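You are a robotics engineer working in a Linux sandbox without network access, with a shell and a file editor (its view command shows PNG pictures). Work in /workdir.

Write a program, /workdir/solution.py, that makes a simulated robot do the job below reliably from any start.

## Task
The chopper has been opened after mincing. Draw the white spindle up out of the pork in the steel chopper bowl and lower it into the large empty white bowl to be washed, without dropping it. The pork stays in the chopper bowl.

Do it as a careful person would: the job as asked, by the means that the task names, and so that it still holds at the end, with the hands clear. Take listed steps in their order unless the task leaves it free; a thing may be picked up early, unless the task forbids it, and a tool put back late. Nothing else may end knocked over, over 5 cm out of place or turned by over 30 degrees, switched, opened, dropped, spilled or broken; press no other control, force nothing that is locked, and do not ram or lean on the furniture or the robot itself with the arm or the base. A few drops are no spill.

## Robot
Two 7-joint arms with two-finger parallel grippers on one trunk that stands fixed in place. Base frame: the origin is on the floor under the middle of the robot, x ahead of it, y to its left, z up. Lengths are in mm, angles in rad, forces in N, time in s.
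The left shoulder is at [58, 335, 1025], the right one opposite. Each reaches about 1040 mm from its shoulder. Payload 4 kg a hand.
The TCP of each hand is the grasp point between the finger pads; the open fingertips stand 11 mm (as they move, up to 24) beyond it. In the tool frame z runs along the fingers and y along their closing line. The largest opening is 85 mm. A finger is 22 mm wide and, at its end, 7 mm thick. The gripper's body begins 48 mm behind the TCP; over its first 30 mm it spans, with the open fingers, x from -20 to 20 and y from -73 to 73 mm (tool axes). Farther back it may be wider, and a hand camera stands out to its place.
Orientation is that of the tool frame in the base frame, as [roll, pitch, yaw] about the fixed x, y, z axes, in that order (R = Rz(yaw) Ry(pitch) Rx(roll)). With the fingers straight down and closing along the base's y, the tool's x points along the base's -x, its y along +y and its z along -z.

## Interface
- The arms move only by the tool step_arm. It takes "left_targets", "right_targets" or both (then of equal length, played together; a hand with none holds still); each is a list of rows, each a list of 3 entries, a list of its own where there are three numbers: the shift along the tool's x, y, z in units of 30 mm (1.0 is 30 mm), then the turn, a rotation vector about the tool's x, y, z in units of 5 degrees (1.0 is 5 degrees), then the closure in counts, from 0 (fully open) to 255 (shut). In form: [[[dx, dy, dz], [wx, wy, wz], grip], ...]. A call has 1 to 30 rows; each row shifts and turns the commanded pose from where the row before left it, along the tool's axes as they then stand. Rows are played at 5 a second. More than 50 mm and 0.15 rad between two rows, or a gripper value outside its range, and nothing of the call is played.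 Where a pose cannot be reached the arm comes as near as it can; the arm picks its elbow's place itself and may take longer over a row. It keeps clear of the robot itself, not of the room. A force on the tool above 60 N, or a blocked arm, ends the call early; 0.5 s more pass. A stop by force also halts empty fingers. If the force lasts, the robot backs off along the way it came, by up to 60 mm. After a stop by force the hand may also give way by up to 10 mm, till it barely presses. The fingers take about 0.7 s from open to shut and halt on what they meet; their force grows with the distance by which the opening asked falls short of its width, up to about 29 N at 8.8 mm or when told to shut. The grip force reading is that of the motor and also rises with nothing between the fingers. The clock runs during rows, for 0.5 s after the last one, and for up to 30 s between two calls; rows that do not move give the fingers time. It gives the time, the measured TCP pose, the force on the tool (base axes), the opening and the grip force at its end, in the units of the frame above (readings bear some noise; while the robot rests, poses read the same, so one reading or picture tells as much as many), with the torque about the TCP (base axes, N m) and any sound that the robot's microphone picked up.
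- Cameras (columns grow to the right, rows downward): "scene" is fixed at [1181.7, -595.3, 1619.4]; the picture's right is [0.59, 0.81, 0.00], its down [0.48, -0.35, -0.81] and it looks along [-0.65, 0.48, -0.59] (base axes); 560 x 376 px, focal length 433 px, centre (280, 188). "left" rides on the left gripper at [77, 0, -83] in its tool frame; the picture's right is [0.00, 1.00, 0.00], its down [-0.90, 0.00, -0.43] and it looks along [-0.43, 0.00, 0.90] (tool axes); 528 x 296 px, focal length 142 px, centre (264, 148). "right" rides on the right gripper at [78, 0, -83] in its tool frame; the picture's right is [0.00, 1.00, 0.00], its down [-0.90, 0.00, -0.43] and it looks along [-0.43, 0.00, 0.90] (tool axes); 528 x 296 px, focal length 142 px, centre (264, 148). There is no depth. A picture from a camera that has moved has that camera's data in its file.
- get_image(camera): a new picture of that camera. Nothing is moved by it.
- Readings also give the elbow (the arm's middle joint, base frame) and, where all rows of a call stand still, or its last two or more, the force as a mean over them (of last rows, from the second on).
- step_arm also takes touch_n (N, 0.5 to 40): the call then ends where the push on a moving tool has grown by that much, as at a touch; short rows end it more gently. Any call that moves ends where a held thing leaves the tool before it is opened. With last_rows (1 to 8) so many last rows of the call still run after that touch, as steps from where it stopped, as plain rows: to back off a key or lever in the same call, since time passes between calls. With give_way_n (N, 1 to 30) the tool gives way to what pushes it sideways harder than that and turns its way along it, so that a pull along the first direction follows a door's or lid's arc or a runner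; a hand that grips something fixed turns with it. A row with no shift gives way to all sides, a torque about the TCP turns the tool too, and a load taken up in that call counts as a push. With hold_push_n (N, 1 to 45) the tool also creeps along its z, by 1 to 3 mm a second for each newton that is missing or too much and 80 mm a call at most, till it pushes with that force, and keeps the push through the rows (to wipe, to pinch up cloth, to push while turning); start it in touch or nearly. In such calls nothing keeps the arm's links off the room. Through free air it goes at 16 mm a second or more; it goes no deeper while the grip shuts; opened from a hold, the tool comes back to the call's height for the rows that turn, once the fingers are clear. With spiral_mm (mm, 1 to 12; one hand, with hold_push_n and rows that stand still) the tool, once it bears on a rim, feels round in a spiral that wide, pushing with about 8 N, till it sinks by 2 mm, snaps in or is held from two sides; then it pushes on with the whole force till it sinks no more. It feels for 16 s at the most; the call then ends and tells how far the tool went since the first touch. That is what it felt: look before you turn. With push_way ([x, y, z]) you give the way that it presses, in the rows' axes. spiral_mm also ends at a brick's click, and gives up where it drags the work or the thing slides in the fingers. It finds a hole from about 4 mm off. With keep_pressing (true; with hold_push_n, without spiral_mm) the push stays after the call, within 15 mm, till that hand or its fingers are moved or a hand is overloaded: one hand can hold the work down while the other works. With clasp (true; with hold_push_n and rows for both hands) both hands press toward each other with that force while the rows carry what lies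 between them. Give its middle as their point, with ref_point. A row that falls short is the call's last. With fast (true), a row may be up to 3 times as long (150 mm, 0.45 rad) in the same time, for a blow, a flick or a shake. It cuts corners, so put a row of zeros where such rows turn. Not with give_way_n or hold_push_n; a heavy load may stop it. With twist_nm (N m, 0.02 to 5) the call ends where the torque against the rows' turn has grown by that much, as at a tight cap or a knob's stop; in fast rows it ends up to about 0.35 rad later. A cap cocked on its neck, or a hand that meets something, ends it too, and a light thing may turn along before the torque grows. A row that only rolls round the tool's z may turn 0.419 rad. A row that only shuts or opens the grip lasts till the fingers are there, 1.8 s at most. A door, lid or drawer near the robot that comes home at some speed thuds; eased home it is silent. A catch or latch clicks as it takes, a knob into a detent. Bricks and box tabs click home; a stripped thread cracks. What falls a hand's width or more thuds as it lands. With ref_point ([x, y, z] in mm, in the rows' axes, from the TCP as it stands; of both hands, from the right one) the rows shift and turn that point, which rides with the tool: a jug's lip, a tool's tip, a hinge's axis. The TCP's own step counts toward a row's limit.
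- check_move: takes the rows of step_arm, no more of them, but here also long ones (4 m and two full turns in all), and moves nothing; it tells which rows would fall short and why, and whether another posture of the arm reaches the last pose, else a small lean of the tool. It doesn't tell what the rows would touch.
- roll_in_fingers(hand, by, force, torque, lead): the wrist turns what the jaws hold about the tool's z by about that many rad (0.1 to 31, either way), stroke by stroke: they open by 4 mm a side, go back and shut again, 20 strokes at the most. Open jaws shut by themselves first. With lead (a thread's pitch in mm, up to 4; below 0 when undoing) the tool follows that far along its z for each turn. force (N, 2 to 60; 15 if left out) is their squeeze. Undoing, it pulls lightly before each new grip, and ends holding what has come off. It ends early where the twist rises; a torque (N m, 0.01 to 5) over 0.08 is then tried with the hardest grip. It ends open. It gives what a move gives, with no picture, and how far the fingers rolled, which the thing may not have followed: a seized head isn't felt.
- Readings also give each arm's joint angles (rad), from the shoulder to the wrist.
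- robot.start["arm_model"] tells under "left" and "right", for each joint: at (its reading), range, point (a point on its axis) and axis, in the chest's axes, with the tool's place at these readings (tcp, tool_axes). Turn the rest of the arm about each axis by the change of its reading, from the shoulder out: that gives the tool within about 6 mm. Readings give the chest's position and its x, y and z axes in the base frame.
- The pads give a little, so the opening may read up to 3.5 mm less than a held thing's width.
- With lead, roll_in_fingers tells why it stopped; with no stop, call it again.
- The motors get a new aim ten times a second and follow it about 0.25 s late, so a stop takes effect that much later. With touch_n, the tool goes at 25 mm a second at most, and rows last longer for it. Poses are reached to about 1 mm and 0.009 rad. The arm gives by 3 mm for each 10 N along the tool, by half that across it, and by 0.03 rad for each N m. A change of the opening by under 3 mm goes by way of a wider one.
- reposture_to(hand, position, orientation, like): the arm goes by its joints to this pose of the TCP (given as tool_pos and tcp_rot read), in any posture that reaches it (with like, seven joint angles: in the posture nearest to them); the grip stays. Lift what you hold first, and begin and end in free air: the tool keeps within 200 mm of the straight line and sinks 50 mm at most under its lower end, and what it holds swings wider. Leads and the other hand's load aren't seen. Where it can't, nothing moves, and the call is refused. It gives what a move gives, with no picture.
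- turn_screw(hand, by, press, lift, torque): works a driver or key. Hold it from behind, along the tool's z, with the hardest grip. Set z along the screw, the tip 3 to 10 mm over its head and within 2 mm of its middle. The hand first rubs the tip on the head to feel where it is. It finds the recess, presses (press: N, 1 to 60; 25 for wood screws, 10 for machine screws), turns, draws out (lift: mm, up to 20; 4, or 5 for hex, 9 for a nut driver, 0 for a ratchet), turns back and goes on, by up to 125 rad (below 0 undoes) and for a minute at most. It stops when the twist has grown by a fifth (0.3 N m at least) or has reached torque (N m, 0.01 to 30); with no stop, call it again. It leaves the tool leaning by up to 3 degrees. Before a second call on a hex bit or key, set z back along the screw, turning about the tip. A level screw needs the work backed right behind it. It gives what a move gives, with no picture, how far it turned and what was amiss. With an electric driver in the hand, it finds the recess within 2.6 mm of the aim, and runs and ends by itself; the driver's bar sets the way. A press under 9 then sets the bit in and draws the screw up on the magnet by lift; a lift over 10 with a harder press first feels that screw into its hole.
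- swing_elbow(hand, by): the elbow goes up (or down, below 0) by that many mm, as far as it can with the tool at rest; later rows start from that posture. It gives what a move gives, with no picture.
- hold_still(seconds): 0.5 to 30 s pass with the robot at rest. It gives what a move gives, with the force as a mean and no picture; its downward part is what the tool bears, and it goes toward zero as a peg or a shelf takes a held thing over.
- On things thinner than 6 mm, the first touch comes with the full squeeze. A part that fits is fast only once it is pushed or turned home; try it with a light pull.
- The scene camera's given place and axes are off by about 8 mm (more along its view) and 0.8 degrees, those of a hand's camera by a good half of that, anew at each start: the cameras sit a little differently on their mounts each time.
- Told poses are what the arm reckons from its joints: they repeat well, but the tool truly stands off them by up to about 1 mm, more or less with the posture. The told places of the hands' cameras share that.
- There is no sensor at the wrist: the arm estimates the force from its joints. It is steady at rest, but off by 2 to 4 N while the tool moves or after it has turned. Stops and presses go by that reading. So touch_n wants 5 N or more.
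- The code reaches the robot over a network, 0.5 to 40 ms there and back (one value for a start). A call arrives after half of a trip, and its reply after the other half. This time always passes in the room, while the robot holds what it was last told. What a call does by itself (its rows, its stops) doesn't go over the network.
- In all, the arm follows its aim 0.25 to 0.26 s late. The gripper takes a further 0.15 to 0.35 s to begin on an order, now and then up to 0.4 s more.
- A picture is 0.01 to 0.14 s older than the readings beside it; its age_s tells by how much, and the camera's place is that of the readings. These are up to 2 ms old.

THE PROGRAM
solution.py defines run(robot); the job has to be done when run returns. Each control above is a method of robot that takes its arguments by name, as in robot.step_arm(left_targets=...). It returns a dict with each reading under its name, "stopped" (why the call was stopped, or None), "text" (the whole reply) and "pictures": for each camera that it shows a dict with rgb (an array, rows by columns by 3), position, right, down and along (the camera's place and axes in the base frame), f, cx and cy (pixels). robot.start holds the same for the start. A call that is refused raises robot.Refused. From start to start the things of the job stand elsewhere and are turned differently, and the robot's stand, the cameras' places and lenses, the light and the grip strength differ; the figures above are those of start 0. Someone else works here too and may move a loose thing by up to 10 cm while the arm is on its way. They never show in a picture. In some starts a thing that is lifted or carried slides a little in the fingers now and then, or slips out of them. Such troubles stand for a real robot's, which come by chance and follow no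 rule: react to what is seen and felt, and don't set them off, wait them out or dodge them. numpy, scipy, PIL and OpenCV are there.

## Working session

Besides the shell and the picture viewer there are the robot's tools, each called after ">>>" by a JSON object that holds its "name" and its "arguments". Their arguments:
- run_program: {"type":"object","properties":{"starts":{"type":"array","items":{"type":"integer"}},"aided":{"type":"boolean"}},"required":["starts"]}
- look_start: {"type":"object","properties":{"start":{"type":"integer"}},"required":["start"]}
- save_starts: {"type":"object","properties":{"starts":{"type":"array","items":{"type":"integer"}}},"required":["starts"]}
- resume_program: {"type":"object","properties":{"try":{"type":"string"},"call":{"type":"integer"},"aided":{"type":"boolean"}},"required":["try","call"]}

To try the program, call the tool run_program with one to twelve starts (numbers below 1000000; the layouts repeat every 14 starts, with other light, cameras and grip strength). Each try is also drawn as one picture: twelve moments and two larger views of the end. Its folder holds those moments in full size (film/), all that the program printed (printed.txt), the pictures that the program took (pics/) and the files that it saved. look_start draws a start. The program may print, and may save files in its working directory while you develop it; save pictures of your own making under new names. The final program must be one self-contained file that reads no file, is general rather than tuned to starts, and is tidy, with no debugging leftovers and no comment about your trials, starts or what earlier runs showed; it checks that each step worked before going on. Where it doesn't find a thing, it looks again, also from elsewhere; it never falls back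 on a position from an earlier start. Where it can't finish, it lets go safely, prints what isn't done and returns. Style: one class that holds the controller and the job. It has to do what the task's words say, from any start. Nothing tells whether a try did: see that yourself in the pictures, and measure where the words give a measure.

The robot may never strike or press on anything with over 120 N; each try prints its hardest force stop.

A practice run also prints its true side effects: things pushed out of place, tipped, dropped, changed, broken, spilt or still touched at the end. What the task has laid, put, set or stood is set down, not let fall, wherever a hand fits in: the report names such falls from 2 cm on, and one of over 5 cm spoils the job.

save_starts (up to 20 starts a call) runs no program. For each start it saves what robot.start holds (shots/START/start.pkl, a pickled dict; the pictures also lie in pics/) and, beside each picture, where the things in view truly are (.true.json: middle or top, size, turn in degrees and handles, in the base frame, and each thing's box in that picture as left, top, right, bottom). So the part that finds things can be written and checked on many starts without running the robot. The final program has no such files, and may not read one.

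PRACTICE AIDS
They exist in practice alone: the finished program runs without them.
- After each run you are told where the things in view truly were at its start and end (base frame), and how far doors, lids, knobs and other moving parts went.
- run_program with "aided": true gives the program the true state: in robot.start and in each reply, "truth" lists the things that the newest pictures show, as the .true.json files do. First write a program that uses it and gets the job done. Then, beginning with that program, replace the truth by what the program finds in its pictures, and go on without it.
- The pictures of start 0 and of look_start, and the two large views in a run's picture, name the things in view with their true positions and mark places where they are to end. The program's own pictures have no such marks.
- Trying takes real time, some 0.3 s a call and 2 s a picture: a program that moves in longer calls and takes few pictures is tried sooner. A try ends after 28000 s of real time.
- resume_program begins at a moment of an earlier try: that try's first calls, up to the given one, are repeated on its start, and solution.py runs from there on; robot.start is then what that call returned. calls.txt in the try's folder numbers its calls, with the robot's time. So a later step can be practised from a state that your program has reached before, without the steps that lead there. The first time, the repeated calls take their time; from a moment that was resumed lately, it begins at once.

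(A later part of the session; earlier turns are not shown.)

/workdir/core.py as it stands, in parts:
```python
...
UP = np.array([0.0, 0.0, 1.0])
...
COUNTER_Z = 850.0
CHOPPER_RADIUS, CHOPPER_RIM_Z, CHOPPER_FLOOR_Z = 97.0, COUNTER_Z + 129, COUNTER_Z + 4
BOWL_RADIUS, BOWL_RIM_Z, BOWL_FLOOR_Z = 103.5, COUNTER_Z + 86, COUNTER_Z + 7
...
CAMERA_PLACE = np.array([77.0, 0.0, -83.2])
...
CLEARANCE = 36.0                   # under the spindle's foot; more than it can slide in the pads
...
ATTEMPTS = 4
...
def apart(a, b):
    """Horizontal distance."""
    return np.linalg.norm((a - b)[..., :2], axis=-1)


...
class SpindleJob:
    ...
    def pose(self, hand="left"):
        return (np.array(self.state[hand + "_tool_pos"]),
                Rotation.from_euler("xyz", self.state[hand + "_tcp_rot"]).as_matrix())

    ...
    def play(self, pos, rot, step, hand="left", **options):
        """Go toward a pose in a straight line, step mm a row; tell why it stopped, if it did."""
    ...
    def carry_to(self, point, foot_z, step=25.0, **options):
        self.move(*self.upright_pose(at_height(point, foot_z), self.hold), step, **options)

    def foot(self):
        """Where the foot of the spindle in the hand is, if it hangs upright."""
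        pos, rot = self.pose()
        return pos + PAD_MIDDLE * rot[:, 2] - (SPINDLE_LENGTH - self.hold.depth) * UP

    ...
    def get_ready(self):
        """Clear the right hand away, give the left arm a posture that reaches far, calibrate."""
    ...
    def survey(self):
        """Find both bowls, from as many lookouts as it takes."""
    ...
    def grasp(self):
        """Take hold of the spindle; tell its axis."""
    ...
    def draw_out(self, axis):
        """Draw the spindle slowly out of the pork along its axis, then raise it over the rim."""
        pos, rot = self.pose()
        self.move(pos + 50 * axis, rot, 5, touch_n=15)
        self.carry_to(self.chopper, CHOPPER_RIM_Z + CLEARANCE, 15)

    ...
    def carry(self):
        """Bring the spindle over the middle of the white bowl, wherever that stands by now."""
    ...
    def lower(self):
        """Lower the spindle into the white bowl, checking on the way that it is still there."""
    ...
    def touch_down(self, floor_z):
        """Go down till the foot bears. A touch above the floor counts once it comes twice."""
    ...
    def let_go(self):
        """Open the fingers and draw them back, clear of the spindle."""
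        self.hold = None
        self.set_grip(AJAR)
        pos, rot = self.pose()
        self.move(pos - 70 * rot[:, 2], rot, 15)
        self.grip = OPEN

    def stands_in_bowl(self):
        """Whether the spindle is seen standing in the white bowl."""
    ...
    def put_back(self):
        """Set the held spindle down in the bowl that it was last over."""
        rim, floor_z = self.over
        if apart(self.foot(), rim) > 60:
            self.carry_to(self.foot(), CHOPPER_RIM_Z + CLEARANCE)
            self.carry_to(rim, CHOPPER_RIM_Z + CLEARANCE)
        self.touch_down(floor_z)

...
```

```bash
cd /workdir && ls && wc -l core.py && cat core.py
```

```text
core.py
pics
runs
shots
solution.py
start0
w
557 core.py
"""Draw the chopper's spindle out of the pork and stand it in the large white bowl.

The left hand does the job, tilted forward with its camera on top. The bowls are found by their
rims and the spindle by its outline. Lengths are in mm, in the base frame unless said otherwise.
"""
from types import SimpleNamespace

import cv2
import numpy as np
from scipy.ndimage import map_coordinates
from scipy.spatial.transform import Rotation

UP = np.array([0.0, 0.0, 1.0])

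# Sizes of the things, and heights on the counter that they stand on.
COUNTER_Z = 850.0
CHOPPER_RADIUS, CHOPPER_RIM_Z, CHOPPER_FLOOR_Z = 97.0, COUNTER_Z + 129, COUNTER_Z + 4
BOWL_RADIUS, BOWL_RIM_Z, BOWL_FLOOR_Z = 103.5, COUNTER_Z + 86, COUNTER_Z + 7
SPINDLE_LENGTH = 154.0
# Points of the spindle's outline: distance from the top, radius, degrees round from the far side.
SPINDLE_OUTLINE = np.array([
    (down, radius, side * angle)
    for downs, radius, angles in (([0], 6.5, [0, 25, 55]), ([3, 9, 15, 21], 6.5, [90]),
                                  ([36], 13, [50, 70, 90]), (range(52, 100, 11), 12, [90]),
                                  ([114], 19, [60, 90]), ([140, 150], 17, [90]), ([154], 17, [150]))
    for down in downs for angle in angles for side in (1, -1)])

# The hand, in the tool frame.
CAMERA_PLACE = np.array([77.0, 0.0, -83.2])
CAMERA_AXES = np.array([[0.0, 1.0, 0.0], [-0.9027, 0.0, -0.4304], [-0.4304, 0.0, 0.9027]])
PAD_MIDDLE = 5.0
WRIST_TO_TCP, WRIST_REACH = 310.0, 728.0
OPEN, AJAR, SHUT = 0, 100, 255

STEM_HOLD, BODY_HOLD = 15.0, 52.0  # where the pads take the spindle, from its top
HOLD_ANGLE = np.radians(60)        # preferred angle between the fingers and the spindle
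CLEARANCE = 36.0                   # under the spindle's foot; more than it can slide in the pads
STANDOFF = 55.0
ATTEMPTS = 4

# The least scores at which a thing counts as seen.
CHOPPER_SEEN, BOWL_SEEN, SPINDLE_SEEN, SPINDLE_SEEN_ON_WHITE = 0.5, 0.5, 0.5, 0.23


# ---------------------------------------------------------------------------------- geometry

def unit(v):
    return v / np.maximum(np.linalg.norm(v, axis=-1, keepdims=True), 1e-9)


def apart(a, b):
    """Horizontal distance."""
    return np.linalg.norm((a - b)[..., :2], axis=-1)


def at_height(point, z):
    return np.array([point[0], point[1], z])


def span(reach, step):
    return np.arange(-reach, reach + 1e-6, step)


def grid(*axes):
    return np.stack(np.meshgrid(*axes, indexing="ij"), -1).reshape(-1, len(axes))


def level(heading):
    """Horizontal unit vector(s) of that heading."""
    return np.stack([np.cos(heading), np.sin(heading), np.zeros_like(heading)], -1)


def ring(count):
    return level(np.linspace(0, 2 * np.pi, count, endpoint=False))


def tool_frame(heading, tilt):
    """Tool axes with the fingers raised by tilt from straight down, and the camera on top."""
    z = np.sin(tilt) * level(heading) - np.cos(tilt) * UP
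    x = np.cos(tilt) * level(heading) + np.sin(tilt) * UP
    return np.column_stack([x, np.cross(z, x), z])


def hand_clears(pos, rot, rim):
    """Whether the half-open hand is everywhere above that rim or well inside it."""
    sections = ((-26, 25, 11, 35), (-48, -26, 14, 58), (-78, -47, 20, 70),
                (-110, -77, 32, 55), (-250, -109, 45, 45))
    hull = np.vstack([grid([-x, 0, x], [-y, 0, y], np.arange(back, front, 10))
                      for back, front, x, y in sections]) @ rot.T + pos
    return bool(np.all((hull[:, 2] > rim[2] + 6) | (apart(hull, rim) < 85)))


# ---------------------------------------------------------------------------------- pictures

def make_view(picture, place, axes):
    """A white-balanced picture with its gradients and its camera (axes: right, down, along)."""
    rgb = cv2.GaussianBlur(picture["rgb"].astype(np.float32), (0, 0), 0.8)
    brightness = rgb.mean(2)
    rgb *= 200.0 / np.maximum(rgb[brightness >= np.percentile(brightness, 75)].mean(0), 1.0)
    grey = rgb.mean(2)
    return SimpleNamespace(
        place=place, axes=axes, f=picture["f"], centre=np.array([picture["cx"], picture["cy"]]) - 0.5,
        pale=rgb.min(2), red=(rgb[..., 0] > 1.15 * rgb[..., 1] + 2).astype(np.float32),
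        gx=cv2.Sobel(grey, cv2.CV_32F, 1, 0) / 8, gy=cv2.Sobel(grey, cv2.CV_32F, 0, 1) / 8,
        free=np.ones_like(grey))


def project(view, points):
    d = (points - view.place) @ view.axes.T
    return view.centre + view.f * d[..., :2] / np.maximum(d[..., 2:], 1.0)


def sample(image, pixels):
    return map_coordinates(image, [pixels[..., 1], pixels[..., 0]], order=1)


def seen_mean(values, seen, least):
    """Mean over the points in view; with fewer than least of them it falls toward zero."""
    return (values * seen).sum(-1) / np.maximum(seen.sum(-1), least)


def edges(view, points, tangents):
    """The gradient across an outline (toward its right) and along it, and where it is in view."""
    pixels = project(view, points)
    t = unit(project(view, points + tangents) - pixels)
    gx, gy = sample(view.gx, pixels), sample(view.gy, pixels)
    return gy * t[..., 0] - gx * t[..., 1], gx * t[..., 0] + gy * t[..., 1], sample(view.free, pixels)


def outline_fit(view, points, tangents, least):
    """How well edges, however faint, run along an outline; those brighter on its left count most."""
    across, along, seen = edges(view, points, tangents)
    power = across ** 2 + along ** 2
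    fit = np.maximum(across ** 2 - 3 * along ** 2, -0.3 * power) / (power + 3)
    return seen_mean(fit * np.where(across < 0, 1.0, 0.5), seen, least)


def mask_gripper(view, pos, rot, width):
    """Mark what the hand's own fingers hide from its camera."""
    half, tip = width / 2, 24 - 13 * (width / 85) ** 2
    pad = grid([-11, 11], [half, half + 9], [tip - 38, tip])
    finger = grid([-9, 9], [half + 5, half + 15], [tip - 40, tip - 6])
    links = np.vstack([grid([-14, 14], [half + 4, min(half + 30, 70)], [tip - 52, tip - 40]),
                       grid([-20, 20], [6, 66], [-78, -62])])
    palm = grid([-20, 20], [0, 40], [-78, -47])
    for part in (pad, finger, links, palm):
        for side in (1, -1):
            pixels = project(view, (part * [1, side, 1]) @ rot.T + pos)
            cv2.fillConvexPoly(view.free, cv2.convexHull(np.round(pixels).astype(np.int32)), 0.0)
    view.free = cv2.erode(view.free, np.ones((5, 5), np.uint8))


def camera_mount(pictures, width):
    """The hand camera's place in the tool frame, from where the open pads show in its pictures."""
    half = width / 2
    corners = np.array([[-12, half, -16], [-12, half, 10], [10, half, 10],
                        [10, half + 7.5, 10], [10, half + 7.5, 3]])
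    points, tangents = [], []
    for side in (1, -1):
        line = corners * [1, side, 1]
        for a, b, count in zip(line[:-1], line[1:], (10, 10, 8, 4)):
            points += [a + t * (b - a) for t in np.linspace(0.15, 0.85, count)]
            tangents += [side * unit(a - b)] * count
    views = [make_view(picture, CAMERA_PLACE, CAMERA_AXES) for picture in pictures]
    shift = np.zeros(3)
    for reach, step in ((18, 1.5), (1.5, 0.25)):
        shifts = shift + grid(*[span(reach, step)] * 3)
        outlines = np.array(points) - shifts[:, None]
        fit = sum(np.tanh(edges(view, outlines, np.array(tangents))[0] / 60).mean(1) for view in views)
        shift = shifts[fit.argmax()]
    return CAMERA_PLACE + shift


def chopper_score(view, centres):
    """Evidence, up to 1, for a bright rim round a dark red inside."""
    out = ring(48)
    across, _, seen = edges(view, centres[:, None] + CHOPPER_RADIUS * out, np.cross(UP, out))
    inside = project(view, centres[:, None] + 0.7 * CHOPPER_RADIUS * ring(12))
    pork = seen_mean(sample(view.red, inside), sample(view.free, inside), 3)
    return seen_mean(np.tanh(across / 25), seen, 24) * (0.5 + np.minimum(pork, 0.5))


def bowl_score(view, centres):
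    """Evidence, up to 1, for a rim round a white inside."""
    out = ring(64)
    inside = project(view, centres[:, None] + BOWL_RADIUS * np.vstack([0.85 * ring(14), 0.45 * ring(6)]))
    white = seen_mean(np.clip((sample(view.pale, inside) - 80) / 50, 0, 1), sample(view.free, inside), 2)
    return outline_fit(view, centres[:, None] + BOWL_RADIUS * out, np.cross(UP, out), 28) * white ** 2


def find_rim(score, views, around, reach):
    """The best centre for a rim within reach (mm in x and y) of around, and its score."""
    best = around
    for extent, step in ((np.broadcast_to(reach, 2), 5.0), ((5, 5), 1.0)):
        centres = best + grid(span(extent[0], step), span(extent[1], step), [0.0])
        scores = np.mean([score(view, centres) for view in views], axis=0)
        best = centres[scores.argmax()]
    return best, scores.max()


def spindle_outline(view, tops, axes):
    """The spindle's outline as that camera sees it: points, outward normals and tangents."""
    sight = unit(tops - 40 * axes - view.place)[:, None]
    side = unit(np.cross(sight, axes[:, None]))
    down, radius, angle = SPINDLE_OUTLINE.T[..., None]
    sideways, lengthways = np.sin(np.radians(angle)) * side, np.cos(np.radians(angle))
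    points = tops[:, None] - down * axes[:, None]
    points = points + radius * (sideways + lengthways * np.cross(axes[:, None], side))
    out = sideways + lengthways * np.cross(side, sight)
    return points, out, np.cross(out, sight)


def spindle_contrast(view, tops, axes, margin):
    """Evidence, up to 1, that it is much paler margin mm inside the outline than outside it."""
    points, out, _ = spindle_outline(view, tops, axes)
    inner, outer = project(view, points - margin * out), project(view, points + margin * out)
    ratio = (sample(view.pale, inner) + 30) / (sample(view.pale, outer) + 30)
    return seen_mean(np.tanh(np.log(ratio) / 0.5), sample(view.free, outer), 0.8 * len(SPINDLE_OUTLINE))


def spindle_score(view, tops, axes=UP):
    """Evidence, up to 1, for edges along the spindle's outline; it holds for white on white too."""
    points, _, tangents = spindle_outline(view, tops, np.broadcast_to(axes, tops.shape))
    return outline_fit(view, points, tangents, 0.8 * len(SPINDLE_OUTLINE))


def find_spindle(views, chopper):
    """Top, axis and score of the spindle, standing or leaning in the chopper, by a narrowing search."""
    rng = np.random.default_rng(0)
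    count, keep, brood = 30000, 200, 25
    looseness = rng.uniform(0, 1, (count, 1)) ** 0.5
    feet = looseness * rng.uniform([-75, -75, 0], [75, 75, 50], (count, 3)) + at_height(chopper, CHOPPER_FLOOR_Z)
    tops = feet + SPINDLE_LENGTH * unit(UP + looseness * rng.normal(0, [0.6, 0.6, 0], (count, 3)))
    for scatter in (6.0, 5.0, 4.0, 3.0, 2.0, 1.4, 0.9, 0.5, 0.0):
        axes = unit(tops - feet)
        feet = tops - SPINDLE_LENGTH * axes
        scores = np.mean([spindle_contrast(view, tops, axes, max(scatter, 2.0)) for view in views], axis=0)
        if scatter < 6:
            scores = (scores + np.mean([spindle_score(view, tops, axes) for view in views], axis=0)) / 2
        scores[(apart(feet, chopper) > 80) | (np.abs(feet[:, 2] - CHOPPER_FLOOR_Z - 22) > 30)] = -1
        best = np.argsort(-scores)[:keep]
        found = tops[best[0]], axes[best[0]], scores[best[0]]
        nudge = rng.normal(0, scatter, (2, brood * keep, 3))
        nudge[:, :keep] = 0
        tops = np.tile(tops[best], (brood, 1)) + nudge[0]
        feet = np.tile(feet[best], (brood, 1)) + nudge[1]
    return found


# ---------------------------------------------------------------------------------- the job

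class SpindleJob:
    """Controller and job. A step that did not work raises RuntimeError."""

    def __init__(self, robot):
        self.robot = robot
        self.state = robot.start
        self.shoulder = np.add(robot.start["chest position"], robot.start["arm_model"]["left"]["point"][1])
        self.grip = OPEN
        self.mount = CAMERA_PLACE    # the hand camera's place in the tool frame
        self.scene_shift = None      # what brings the scene camera into line with the hand's
        self.chopper = None          # middle of the chopper's rim
        self.bowl = None             # middle of the white bowl's rim
        self.hold = None             # how the spindle sits in the hand, while it does
        self.over = None             # rim and floor height of the bowl that the spindle is over

    # ---- moving

    def pose(self, hand="left"):
        return (np.array(self.state[hand + "_tool_pos"]),
                Rotation.from_euler("xyz", self.state[hand + "_tcp_rot"]).as_matrix())

    def heading(self, point):
        return np.arctan2(point[1] - self.shoulder[1], point[0] - self.shoulder[0])

    def stretch(self, pos, rot):
        """How far the wrist is from the shoulder at that pose."""
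        return np.linalg.norm(pos - WRIST_TO_TCP * rot[:, 2] - self.shoulder)

    def play(self, pos, rot, step, hand="left", **options):
        """Go toward a pose in a straight line, step mm a row; tell why it stopped, if it did."""
        start, axes = self.pose(hand)
        turn = Rotation.from_matrix(axes.T @ rot).as_rotvec()
        count = int(np.ceil(max(1, np.linalg.norm(pos - start) / step, np.linalg.norm(turn) / 0.12)))
        rows = []
        for _ in range(count):
            rows.append([(axes.T @ (pos - start) / count / 30).tolist(),
                         (np.degrees(turn) / count / 5).tolist(), self.grip if hand == "left" else OPEN])
            axes = axes @ Rotation.from_rotvec(turn / count).as_matrix()
        while rows:
            self.state = self.robot.step_arm(**{hand + "_targets": rows[:30]}, **options)
            rows = [] if self.state["stopped"] else rows[30:]
        stopped = self.state["stopped"]
        if self.hold:
            if stopped:
                self.set_grip(SHUT)
            if self.state["left_width"] < 6:
                self.hold = None
                raise RuntimeError("the spindle slipped out of the fingers")
        return stopped

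    def move(self, pos, rot, step=35.0, hand="left", **options):
        """Go to a pose and check that the hand got there."""
        stopped = self.play(pos, rot, step, hand, **options)
        reached, axes = self.pose(hand)
        if np.linalg.norm(reached - pos) > 6 or Rotation.from_matrix(axes.T @ rot).magnitude() > 0.06:
            raise RuntimeError(f"the {hand} hand fell short: {stopped or 'out of reach'}")

    def set_grip(self, grip):
        self.grip = grip
        self.state = self.robot.step_arm(left_targets=[[[0, 0, 0], [0, 0, 0], grip]] * 2)

    def face(self, point, back, height, swing=0.0):
        """Look at a point from that far back and that high, swung round it by that angle."""
        heading = self.heading(point)
        self.move(at_height(point - back * level(heading + swing), height),
                  tool_frame(heading + swing / 3, HOLD_ANGLE))

    def upright_pose(self, foot, hold):
        """The hand's pose that makes a spindle so held stand upright with its foot there."""
        rot = tool_frame(self.heading(foot), hold.angle)
        return foot + (SPINDLE_LENGTH - hold.depth) * UP - PAD_MIDDLE * rot[:, 2], rot

    def carry_to(self, point, foot_z, step=25.0, **options):
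        self.move(*self.upright_pose(at_height(point, foot_z), self.hold), step, **options)

    def foot(self):
        """Where the foot of the spindle in the hand is, if it hangs upright."""
        pos, rot = self.pose()
        return pos + PAD_MIDDLE * rot[:, 2] - (SPINDLE_LENGTH - self.hold.depth) * UP

    # ---- looking

    def picture(self, camera):
        return self.robot.get_image(camera=camera)["pictures"][camera]

    def look(self):
        pos, rot = self.pose()
        view = make_view(self.picture("left"), pos + rot @ self.mount, CAMERA_AXES @ rot.T)
        mask_gripper(view, pos, rot, self.state["left_width"])
        return view

    def look_at_scene(self, shift):
        picture = self.picture("scene")
        return make_view(picture, np.add(picture["position"], shift),
                         np.array([picture["right"], picture["down"], picture["along"]]))

    def lookout(self, heading, distance):
        """A pose in free air from which the hand's camera overlooks the counter."""
        return (at_height(self.shoulder + distance * level(heading), COUNTER_Z + 350),
                tool_frame(heading, np.radians(50)))

    # ---- the steps

    def get_ready(self):
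        """Clear the right hand away, give the left arm a posture that reaches far, calibrate."""
        pos, rot = self.pose("right")
        if pos[1] > -300:
            swing = Rotation.from_euler("z", -0.6).as_matrix()
            self.move(np.array([360.0, -350.0, COUNTER_Z + 350]), swing @ rot, hand="right")
        pos, rot = self.lookout(-0.4, 540)
        self.state = self.robot.reposture_to(
            hand="left", position=pos.tolist(), like=[0.4, 0.1, 0.0, 1.5, 0.0, 0.7, 0.0],
            orientation=Rotation.from_matrix(rot).as_euler("xyz").tolist())
        self.mount = camera_mount([self.robot.start["pictures"]["left"], self.picture("left")],
                                  self.state["left_width"])

    def survey(self):
        """Find both bowls, from as many lookouts as it takes."""
        for heading, distance in ((-0.4, 540), (-0.15, 500), (-0.6, 600), (0.1, 600)):
            self.move(*self.lookout(heading, distance))
            views = [self.look()]
            ahead, reach = np.array([self.shoulder[0] + 780, 50.0]), (280, 550)
            chopper, chopper_fit = find_rim(chopper_score, views, at_height(ahead, CHOPPER_RIM_Z), reach)
            bowl, bowl_fit = find_rim(bowl_score, views, at_height(ahead, BOWL_RIM_Z), reach)
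            if chopper_fit > CHOPPER_SEEN and bowl_fit > BOWL_SEEN and apart(chopper, bowl) > 180:
                self.chopper, self.bowl = chopper, bowl
                in_scene, fit = find_rim(bowl_score, [self.look_at_scene(0.0)], bowl, 50)
                self.scene_shift = bowl - in_scene if fit > BOWL_SEEN else None
                return
        raise RuntimeError("the chopper and the white bowl are not both to be seen")

    def locate_spindle(self):
        """The spindle's top and axis in the chopper, from views on either side of it."""
        for back, swing in ((115, 0.55), (150, 0.8)):
            views = []
            for side in (-1, 1):
                self.face(self.chopper, back, CHOPPER_RIM_Z + 115, side * swing)
                views.append(self.look())
                centre, fit = find_rim(chopper_score, views[-1:], self.chopper, 130)
                if fit > CHOPPER_SEEN:
                    self.chopper = centre
            top, axis, fit = find_spindle(views, self.chopper)
            unmoved = find_rim(chopper_score, views[:1], self.chopper, 5)[1] > CHOPPER_SEEN
            if fit > SPINDLE_SEEN and unmoved:
                return self.seat(views, top, axis)
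        raise RuntimeError("the spindle is not to be seen in the chopper")

    @staticmethod
    def seat(views, top, axis):
        """A spindle that is home on the chopper's floor has a known height, which sharpens the fix."""
        home = at_height(top, CHOPPER_FLOOR_Z + SPINDLE_LENGTH)
        if abs(top[2] - home[2]) > 9 or axis[2] < np.cos(np.radians(6)):
            return top, axis
        tops = home + grid(span(10, 0.5), span(10, 0.5), [0.0])
        return tops[sum(spindle_score(view, tops) for view in views).argmax()], UP

    def plan_grasp(self, top, axis):
        """The handiest grasp that is within reach and clear of the rim at both bowls."""
        options = []
        for depth, swing, tilt in grid([STEM_HOLD, BODY_HOLD], span(0.75, 0.15), np.radians(np.arange(25, 86, 5))):
            z = tool_frame(self.heading(top) + swing, tilt)[:, 2]
            y = unit(np.cross(z, axis))
            rot = np.column_stack([np.cross(y, z), y, z])
            pos = top - depth * axis - PAD_MIDDLE * z
            hold = SimpleNamespace(depth=depth, angle=np.arccos(-z @ axis))
            stretch = max(self.stretch(pos, rot), *(self.stretch(*self.upright_pose(rim + CLEARANCE * UP, hold))
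                                                    for rim in (self.chopper, self.bowl)))
            if stretch < WRIST_REACH and hold.angle > np.radians(40) and rot[2, 0] > 0.2:
                cost = abs(hold.angle - HOLD_ANGLE) + abs(swing) / 2 + depth / 50 + max(stretch - 690, 0) / 100
                options.append((cost, pos, rot, hold))
        for _, pos, rot, hold in sorted(options, key=lambda option: option[0]):
            if (all(hand_clears(pos - back * rot[:, 2], rot, self.chopper) for back in (0, STANDOFF / 2, STANDOFF))
                    and hand_clears(*self.upright_pose(at_height(self.bowl, BOWL_FLOOR_Z), hold), self.bowl)):
                return pos, rot, hold
        raise RuntimeError("the hand has no safe way to take the spindle to the white bowl")

    def grasp(self):
        """Take hold of the spindle; tell its axis."""
        top, axis = self.locate_spindle()
        pos, rot, hold = self.plan_grasp(top, axis)
        before = pos - STANDOFF * rot[:, 2]
        self.move(at_height(before, max(before[2], top[2] + 60)), rot)
        self.move(before, rot, 15)
        nearby = top + grid(span(4, 1), span(4, 1), [0.0])
        if spindle_score(self.look(), nearby, axis).max() < 0.4:
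            raise RuntimeError("the spindle is not in front of the fingers")
        self.grip = AJAR
        self.move(pos, rot, 5, touch_n=10)
        self.set_grip(SHUT)
        if not 7 < self.state["left_width"] < 30:
            raise RuntimeError("the fingers did not close on the spindle")
        self.hold, self.over = hold, (self.chopper, CHOPPER_FLOOR_Z)
        return axis

    def draw_out(self, axis):
        """Draw the spindle slowly out of the pork along its axis, then raise it over the rim."""
        pos, rot = self.pose()
        self.move(pos + 50 * axis, rot, 5, touch_n=15)
        self.carry_to(self.chopper, CHOPPER_RIM_Z + CLEARANCE, 15)

    def refind_bowl(self):
        """Look for the white bowl round where it was; tell whether it was seen."""
        views = [self.look()]
        if self.scene_shift is not None:
            views.append(self.look_at_scene(self.scene_shift))
        centre, fit = max((find_rim(bowl_score, [view], self.bowl, 125) for view in views),
                          key=lambda found: found[1])
        if fit > BOWL_SEEN:
            self.bowl = centre
        return fit > BOWL_SEEN

    def carry(self):
        """Bring the spindle over the middle of the white bowl, wherever that stands by now."""
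        self.carry_to(self.chopper + 185 * unit(self.bowl - self.chopper), CHOPPER_RIM_Z + CLEARANCE)
        for back in (40, 40, 80, 40, 120, 40):
            expected = self.bowl
            self.carry_to(expected - back * level(self.heading(expected)), BOWL_RIM_Z + CLEARANCE)
            if self.refind_bowl() and apart(self.bowl, expected) < 15:
                self.carry_to(self.bowl, BOWL_RIM_Z + CLEARANCE)
                self.over = (self.bowl, BOWL_FLOOR_Z)
                return
        raise RuntimeError("the white bowl is not to be seen under the hand")

    def lower(self):
        """Lower the spindle into the white bowl, checking on the way that it is still there."""
        self.carry_to(self.bowl, BOWL_FLOOR_Z + CLEARANCE, 5, touch_n=10)
        centre, fit = find_rim(bowl_score, [self.look()], self.bowl, 125)
        if fit > BOWL_SEEN and apart(centre, self.bowl) > 8:
            self.bowl, self.over = centre, (centre, BOWL_FLOOR_Z)
            self.carry_to(centre, BOWL_FLOOR_Z + CLEARANCE, 5, touch_n=10)
        self.touch_down(BOWL_FLOOR_Z)

    def touch_down(self, floor_z):
        """Go down till the foot bears. A touch above the floor counts once it comes twice."""
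        last = np.inf
        for _ in range(5):
            pos, rot = self.pose()
            touched = self.play(pos - (self.foot()[2] - floor_z + 12) * UP, rot, 2, touch_n=5)
            height = self.foot()[2] - floor_z
            if not touched:
                break
            if height < 4 or last - height < 2:
                return
            last = height
        raise RuntimeError("the spindle's foot met no floor")

    def let_go(self):
        """Open the fingers and draw them back, clear of the spindle."""
        self.hold = None
        self.set_grip(AJAR)
        pos, rot = self.pose()
        self.move(pos - 70 * rot[:, 2], rot, 15)
        self.grip = OPEN

    def stands_in_bowl(self):
        """Whether the spindle is seen standing in the white bowl."""
        views = []
        for swing in (-0.35, 0.35):
            self.face(self.bowl, 95, BOWL_FLOOR_Z + SPINDLE_LENGTH + 70, swing)
            views.append(self.look())
        centre, fit = find_rim(bowl_score, views, self.bowl, 20)
        tops = at_height(centre, BOWL_FLOOR_Z + SPINDLE_LENGTH) + grid(span(36, 1), span(36, 1), [0.0])
        return np.mean([spindle_score(view, tops) for view in views], axis=0).max() > SPINDLE_SEEN_ON_WHITE

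    def withdraw(self):
        """Raise the empty hand clear of everything on the counter."""
        pos, rot = self.pose()
        if self.grip != OPEN:
            self.let_go()
            pos, rot = self.pose()
        self.move(at_height(pos - 40 * level(self.heading(pos)), max(pos[2], CHOPPER_RIM_Z + 140)), rot)

    def put_back(self):
        """Set the held spindle down in the bowl that it was last over."""
        rim, floor_z = self.over
        if apart(self.foot(), rim) > 60:
            self.carry_to(self.foot(), CHOPPER_RIM_Z + CLEARANCE)
            self.carry_to(rim, CHOPPER_RIM_Z + CLEARANCE)
        self.touch_down(floor_z)

    def run(self):
        self.get_ready()
        for attempt in range(ATTEMPTS):
            try:
                if attempt:
                    if self.hold:
                        self.put_back()
                    self.withdraw()
                self.survey()
                if not (self.over and self.stands_in_bowl()):
                    self.draw_out(self.grasp())
                    self.carry()
                    self.lower()
                    self.let_go()
                    if not self.stands_in_bowl():
                        raise RuntimeError("the spindle is not seen standing in the white bowl")
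                self.withdraw()
                print("Done: the spindle stands in the white bowl.")
                return
            except (RuntimeError, self.robot.Refused) as trouble:
                print(f"Trouble: {trouble}")
        print("Not done")


def run(robot):
    SpindleJob(robot).run()
```

```bash
cd /workdir && cat w/tail.py; echo ------; cat w/tail_fault.py; echo ------; cat w/lg.py; echo -----; cat w/t5.py; echo -----; cat w/t6.py; echo ----; cat w/mont.py; ls runs | tail -30
```

```text
_run = run
def run(robot):
    import pickle
    log = [("start", {}, robot.start)]
    class Proxy:
        start = robot.start
        Refused = robot.Refused
        def __getattr__(self, name):
            def call(**kw):
                r = getattr(robot, name)(**kw)
                log.append((name, kw, r))
                return r
            return call
    try:
        _run(Proxy())
    finally:
        pickle.dump(log, open("log.pkl", "wb"))
------


_run = run
def run(robot):
    import pickle
    CAMX = [1181.7, 991.4, 1017.2, 1159.8, 1105.9, 966.4, 993.4, 701.5, 972.6, 1264.5, 653.3, 823.4, 955.9, 1371.0, 1040.3, 953.6, 676.0, 1168.3, 1202.1, 1142.6]
    k = int(np.argmin(np.abs(np.array(CAMX) - robot.start["pictures"]["scene"]["position"][0])))
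    DROP = dict(enumerate([15, 35, 60, 90, 125, 155, 210, 300, 330, 420, 560, 45, 75, 105, 140, 185, 260, 350, 390, 25]))[k]
    log = [("start", {}, robot.start)]
    st = dict(way=0.0, done=False)
    def raw(name, **kw):
        r = getattr(robot, name)(**kw)
        log.append((name, kw, r))
        return r
    class Proxy:
        start = robot.start
        Refused = robot.Refused
        def __getattr__(self, name):
            def call(**kw):
                rows = kw.get("left_targets")
                if name == "step_arm" and rows and rows[0][2] == 255 and not st["done"]:
                    for i, row in enumerate(rows):
                        st["way"] += 30 * np.linalg.norm(row[0])
                        if st["way"] >= DROP:
                            st["done"] = True
                            raw(name, left_targets=rows[:i + 1])
                            raw(name, left_targets=[[[0, 0, 0], [0, 0, 0], 195]])
                            return raw(name, left_targets=[[(np.array(row[0]) / np.linalg.norm(row[0]) * 0.6).tolist(), [0, 0, 0], 195], [[0, 0, 0], [0, 0, 0], 255]])
                return raw(name, **kw)
            return call
    try:
        _run(Proxy())
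    finally:
        pickle.dump(log, open("log.pkl", "wb"))
------
import pickle,numpy as np
from scipy.spatial.transform import Rotation as Rot
def pics(d,cam='left'):
    """[(picture, state, truth dict)] of a logged run"""
    L=pickle.load(open(d+'/log.pkl','rb'));out=[];last=None
    for e in L:
        r=e[-1]
        if 'left_tool_pos' in r: last=r
        if cam in r.get('pictures',{}): out.append((r['pictures'][cam],last,{t['name']:t for t in r.get('truth',[])}))
    return out
-----
import sys,time; sys.path[:0]=['w','.']
from lg import *
from core import *
def hv(c,st,mount):
    p=np.array(st['left_tool_pos']);R=Rot.from_euler('xyz',st['left_tcp_rot']).as_matrix()
    v=make_view(c,p+R@mount,CAMERA_AXES@R.T);mask_gripper(v,p,R,st['left_width']);return v
if __name__=='__main__':
  for i in range(1,11):
    P=pics(f'runs/006_start{i}');tr=P[-1][2];sp=tr['white chopper spindle']
    m=camera_mount([P[0][0],P[1][0]],85.2);m0=camera_mount([P[0][0]],85.2)
    V=[hv(c,s,m) for c,s,_ in P[-6:]]
    o=[]
    for vs,rim,fz,k in((V[:3],tr['steel chopper bowl']['centre'],CHOPPER_FLOOR_Z,70),(V[4:],tr['mince bowl']['top'],BOWL_FLOOR_Z,10)):
        t=time.time();top,ax,s=find_spindle(vs,np.array(rim),fz,k)
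        o.append('%s tilt %.0f/%d s %.2f'%(np.round(top-77*ax-sp['centre']),np.degrees(np.arccos(ax[2])),sp['tilt'],s))
    print(i,np.round(m-m0,1),' | '.join(o),'%.1fs'%(time.time()-t))
-----
import sys,time; sys.path[:0]=['w','.']
from t5 import *
from mont import mont
from PIL import Image,ImageDraw
def draw(c,v,top,ax,K=4,H=45):
    u=project(v,top-60*ax).round().astype(int)
    im=Image.fromarray(c['rgb']).crop((u[0]-H,u[1]-H,u[0]+H,u[1]+H)).resize((2*H*K,2*H*K),Image.BICUBIC);d=ImageDraw.Draw(im)
    side=unit(np.cross(unit(top-40*ax-v.place),ax));far=np.cross(ax,side)
    for s,r,a in SPINDLE_OUTLINE:
        q=(project(v,top-s*ax+r*(np.sin(np.radians(a))*side+np.cos(np.radians(a))*far))+.5-u+H)*K
        d.ellipse([*(q-.8),*(q+.8)],fill=(0,255,0))
    return im
if __name__=='__main__':
  ims=[]
  for i in (3,5,6,4):
    P=pics(f'runs/006_start{i}');tr=P[-1][2]
    m=camera_mount([P[0][0],P[1][0]],85.2)
    V=[hv(c,s,m) for c,s,_ in P[-6:]]
    top,ax,s=find_spindle(V[:3],np.array(tr['steel chopper bowl']['centre']),CHOPPER_FLOOR_Z,70)
    ims+=[draw(P[-6+k][0],V[k],top,ax) for k in range(3)]
  mont([ims[3*j+k] for k in range(3) for j in range(4)],4,'w/z.png')
----
import pickle,sys,numpy as np
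from PIL import Image, ImageDraw
def mont(ims,cols,out,labels=None):
    w=max(i.width for i in ims);h=max(i.height for i in ims)
    rows=(len(ims)+cols-1)//cols
    M=Image.new('RGB',(w*cols,h*rows))
    for k,i in enumerate(ims):
        M.paste(i,((k%cols)*w,(k//cols)*h))
        if labels: ImageDraw.Draw(M).text(((k%cols)*w+3,(k//cols)*h+3),str(labels[k]),fill=(255,255,0))
    M.save(out)
if __name__=='__main__':
    for n,rg in enumerate([range(0,9),range(9,20)]):
        ims=[Image.fromarray(pickle.load(open(f'shots/{i}/start.pkl','rb'))['pictures']['scene']['rgb']) for i in rg]
        mont(ims,3,f'w/m{n}.png',list(rg))
    for i in range(20):
        d=pickle.load(open(f'shots/{i}/start.pkl','rb'))
        p=d['pictures']['scene']
        print(i,p['position'],p['along'],p['f'],d['left_tool_pos'],d['right_tool_pos'],d['chest position'],d['left_tcp_rot'],d['pictures']['left']['f'])
005_start1001
005_start123457
005_start2002
005_start234568
005_start3017
005_start345679
005_start40404
005_start456790
005_start51235
005_start567901
005_start66670
005_start789013
006_start0
006_start1
006_start10
006_start2
006_start3
006_start4
006_start5
006_start6
006_start7
006_start8
006_start9
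007_start0
007_start1
007_start3
007_start5
007_start6
007_start7
007_start9
```

```bash
cd /workdir && cp core.py w/core_v2.py && python3 - <<'EOF'
s=open('core.py').read()
a=s.index("    def put_back(self):")
b=s.index("def run(robot):")
s=s[:a]+'''    def carry_back(self):
        """Bring the held spindle over the bowl that it was last over."""
        if apart(self.foot(), self.over) > 60:
            self.carry_to(self.foot(), CHOPPER_RIM_Z + CLEARANCE)
            self.carry_to(self.over, CHOPPER_RIM_Z + CLEARANCE)

    def attempt(self):
        """One go at the job, from whatever state the one before has left."""
        if self.mount is None:
            self.get_ready()
        self.survey()
        if self.over is not None and self.stands_in_bowl():
            return
        self.draw_out(self.grasp())
        self.carry()
        self.lower()
        self.let_go()
        if not self.stands_in_bowl():
            raise RuntimeError("the spindle is not seen standing in the white bowl")

    def worked(self, step):
        """Run a step; tell whether it worked, and print what was amiss."""
        try:
            step()
        except (RuntimeError, self.robot.Refused) as trouble:
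            print(f"Trouble: {trouble}")
            return False
        return True

    def run(self):
        for _ in range(ATTEMPTS):
            placed = self.worked(self.attempt)
            for step in (self.carry_back, self.touch_down):
                if self.hold:
                    self.worked(step)
            if self.worked(self.withdraw) and placed:
                print("Done: the spindle stands in the white bowl.")
                return
        print("Not done:", "the hand is not clear." if placed else "the spindle is not stood in the white bowl.")


'''+s[b:]
s=s.replace('''        self.mount = CAMERA_PLACE    # the hand camera's place in the tool frame
''','''        self.mount = None            # the hand camera's place in the tool frame
''')
s=s.replace('''        self.over = None             # rim and floor height of the bowl that the spindle is over
''','''        self.over = None             # middle of the rim that the spindle was last held over
''')
s=s.replace("self.hold, self.over = hold, (self.chopper, CHOPPER_FLOOR_Z)","self.hold, self.over = hold, self.chopper")
s=s.replace("self.over = (self.bowl, BOWL_FLOOR_Z)","self.over = self.bowl")
s=s.replace("self.bowl, self.over = centre, (centre, BOWL_FLOOR_Z)","self.bowl = self.over = centre")
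s=s.replace("        self.touch_down(BOWL_FLOOR_Z)\n","        self.touch_down()\n")
s=s.replace('''    def touch_down(self, floor_z):
        """Go down till the foot bears. A touch above the floor counts once it comes twice."""
        last = np.inf
        for _ in range(5):
            pos, rot = self.pose()
            touched = self.play(pos - (self.foot()[2] - floor_z + 12) * UP, rot, 2, touch_n=5)
            height = self.foot()[2] - floor_z
''','''    def touch_down(self):
        """Go down till the foot bears. A touch above a bowl's floor counts once it comes twice."""
        last = np.inf
        for _ in range(5):
            pos, rot = self.pose()
            touched = self.play(pos - (self.foot()[2] - COUNTER_Z + 6) * UP, rot, 2, touch_n=5)
            height = self.foot()[2] - BOWL_FLOOR_Z
''')
s=s.replace('''        stopped = self.play(pos, rot, step, hand, **options)
        reached, axes = self.pose(hand)
        if np.linalg.norm(reached - pos) > 6 or Rotation.from_matrix(axes.T @ rot).magnitude() > 0.06:
            raise RuntimeError(f"the {hand} hand fell short: {stopped or 'out of reach'}")
''','''        self.play(pos, rot, step, hand, **options)
        self.check_arrival(pos, rot, hand)

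    def check_arrival(self, pos, rot, hand="left"):
        reached, axes = self.pose(hand)
        if np.linalg.norm(reached - pos) > 6 or Rotation.from_matrix(axes.T @ rot).magnitude() > 0.06:
            raise RuntimeError(f"the {hand} hand fell short: {self.state['stopped'] or 'out of reach'}")
''')
s=s.replace('''            orientation=Rotation.from_matrix(rot).as_euler("xyz").tolist())
''','''            orientation=Rotation.from_matrix(rot).as_euler("xyz").tolist())
        self.check_arrival(pos, rot)
''')
open('core.py','w').write(s)
EOF
python3 -c "import core" && cat core.py w/tail.py > solution.py && python3 -c "print([n%14 for n in [30,31,32,33,34,35,36,37,38,39,40,41]])"
```

```text
[2, 3, 4, 5, 6, 7, 8, 9, 10, 11, 12, 13]
```

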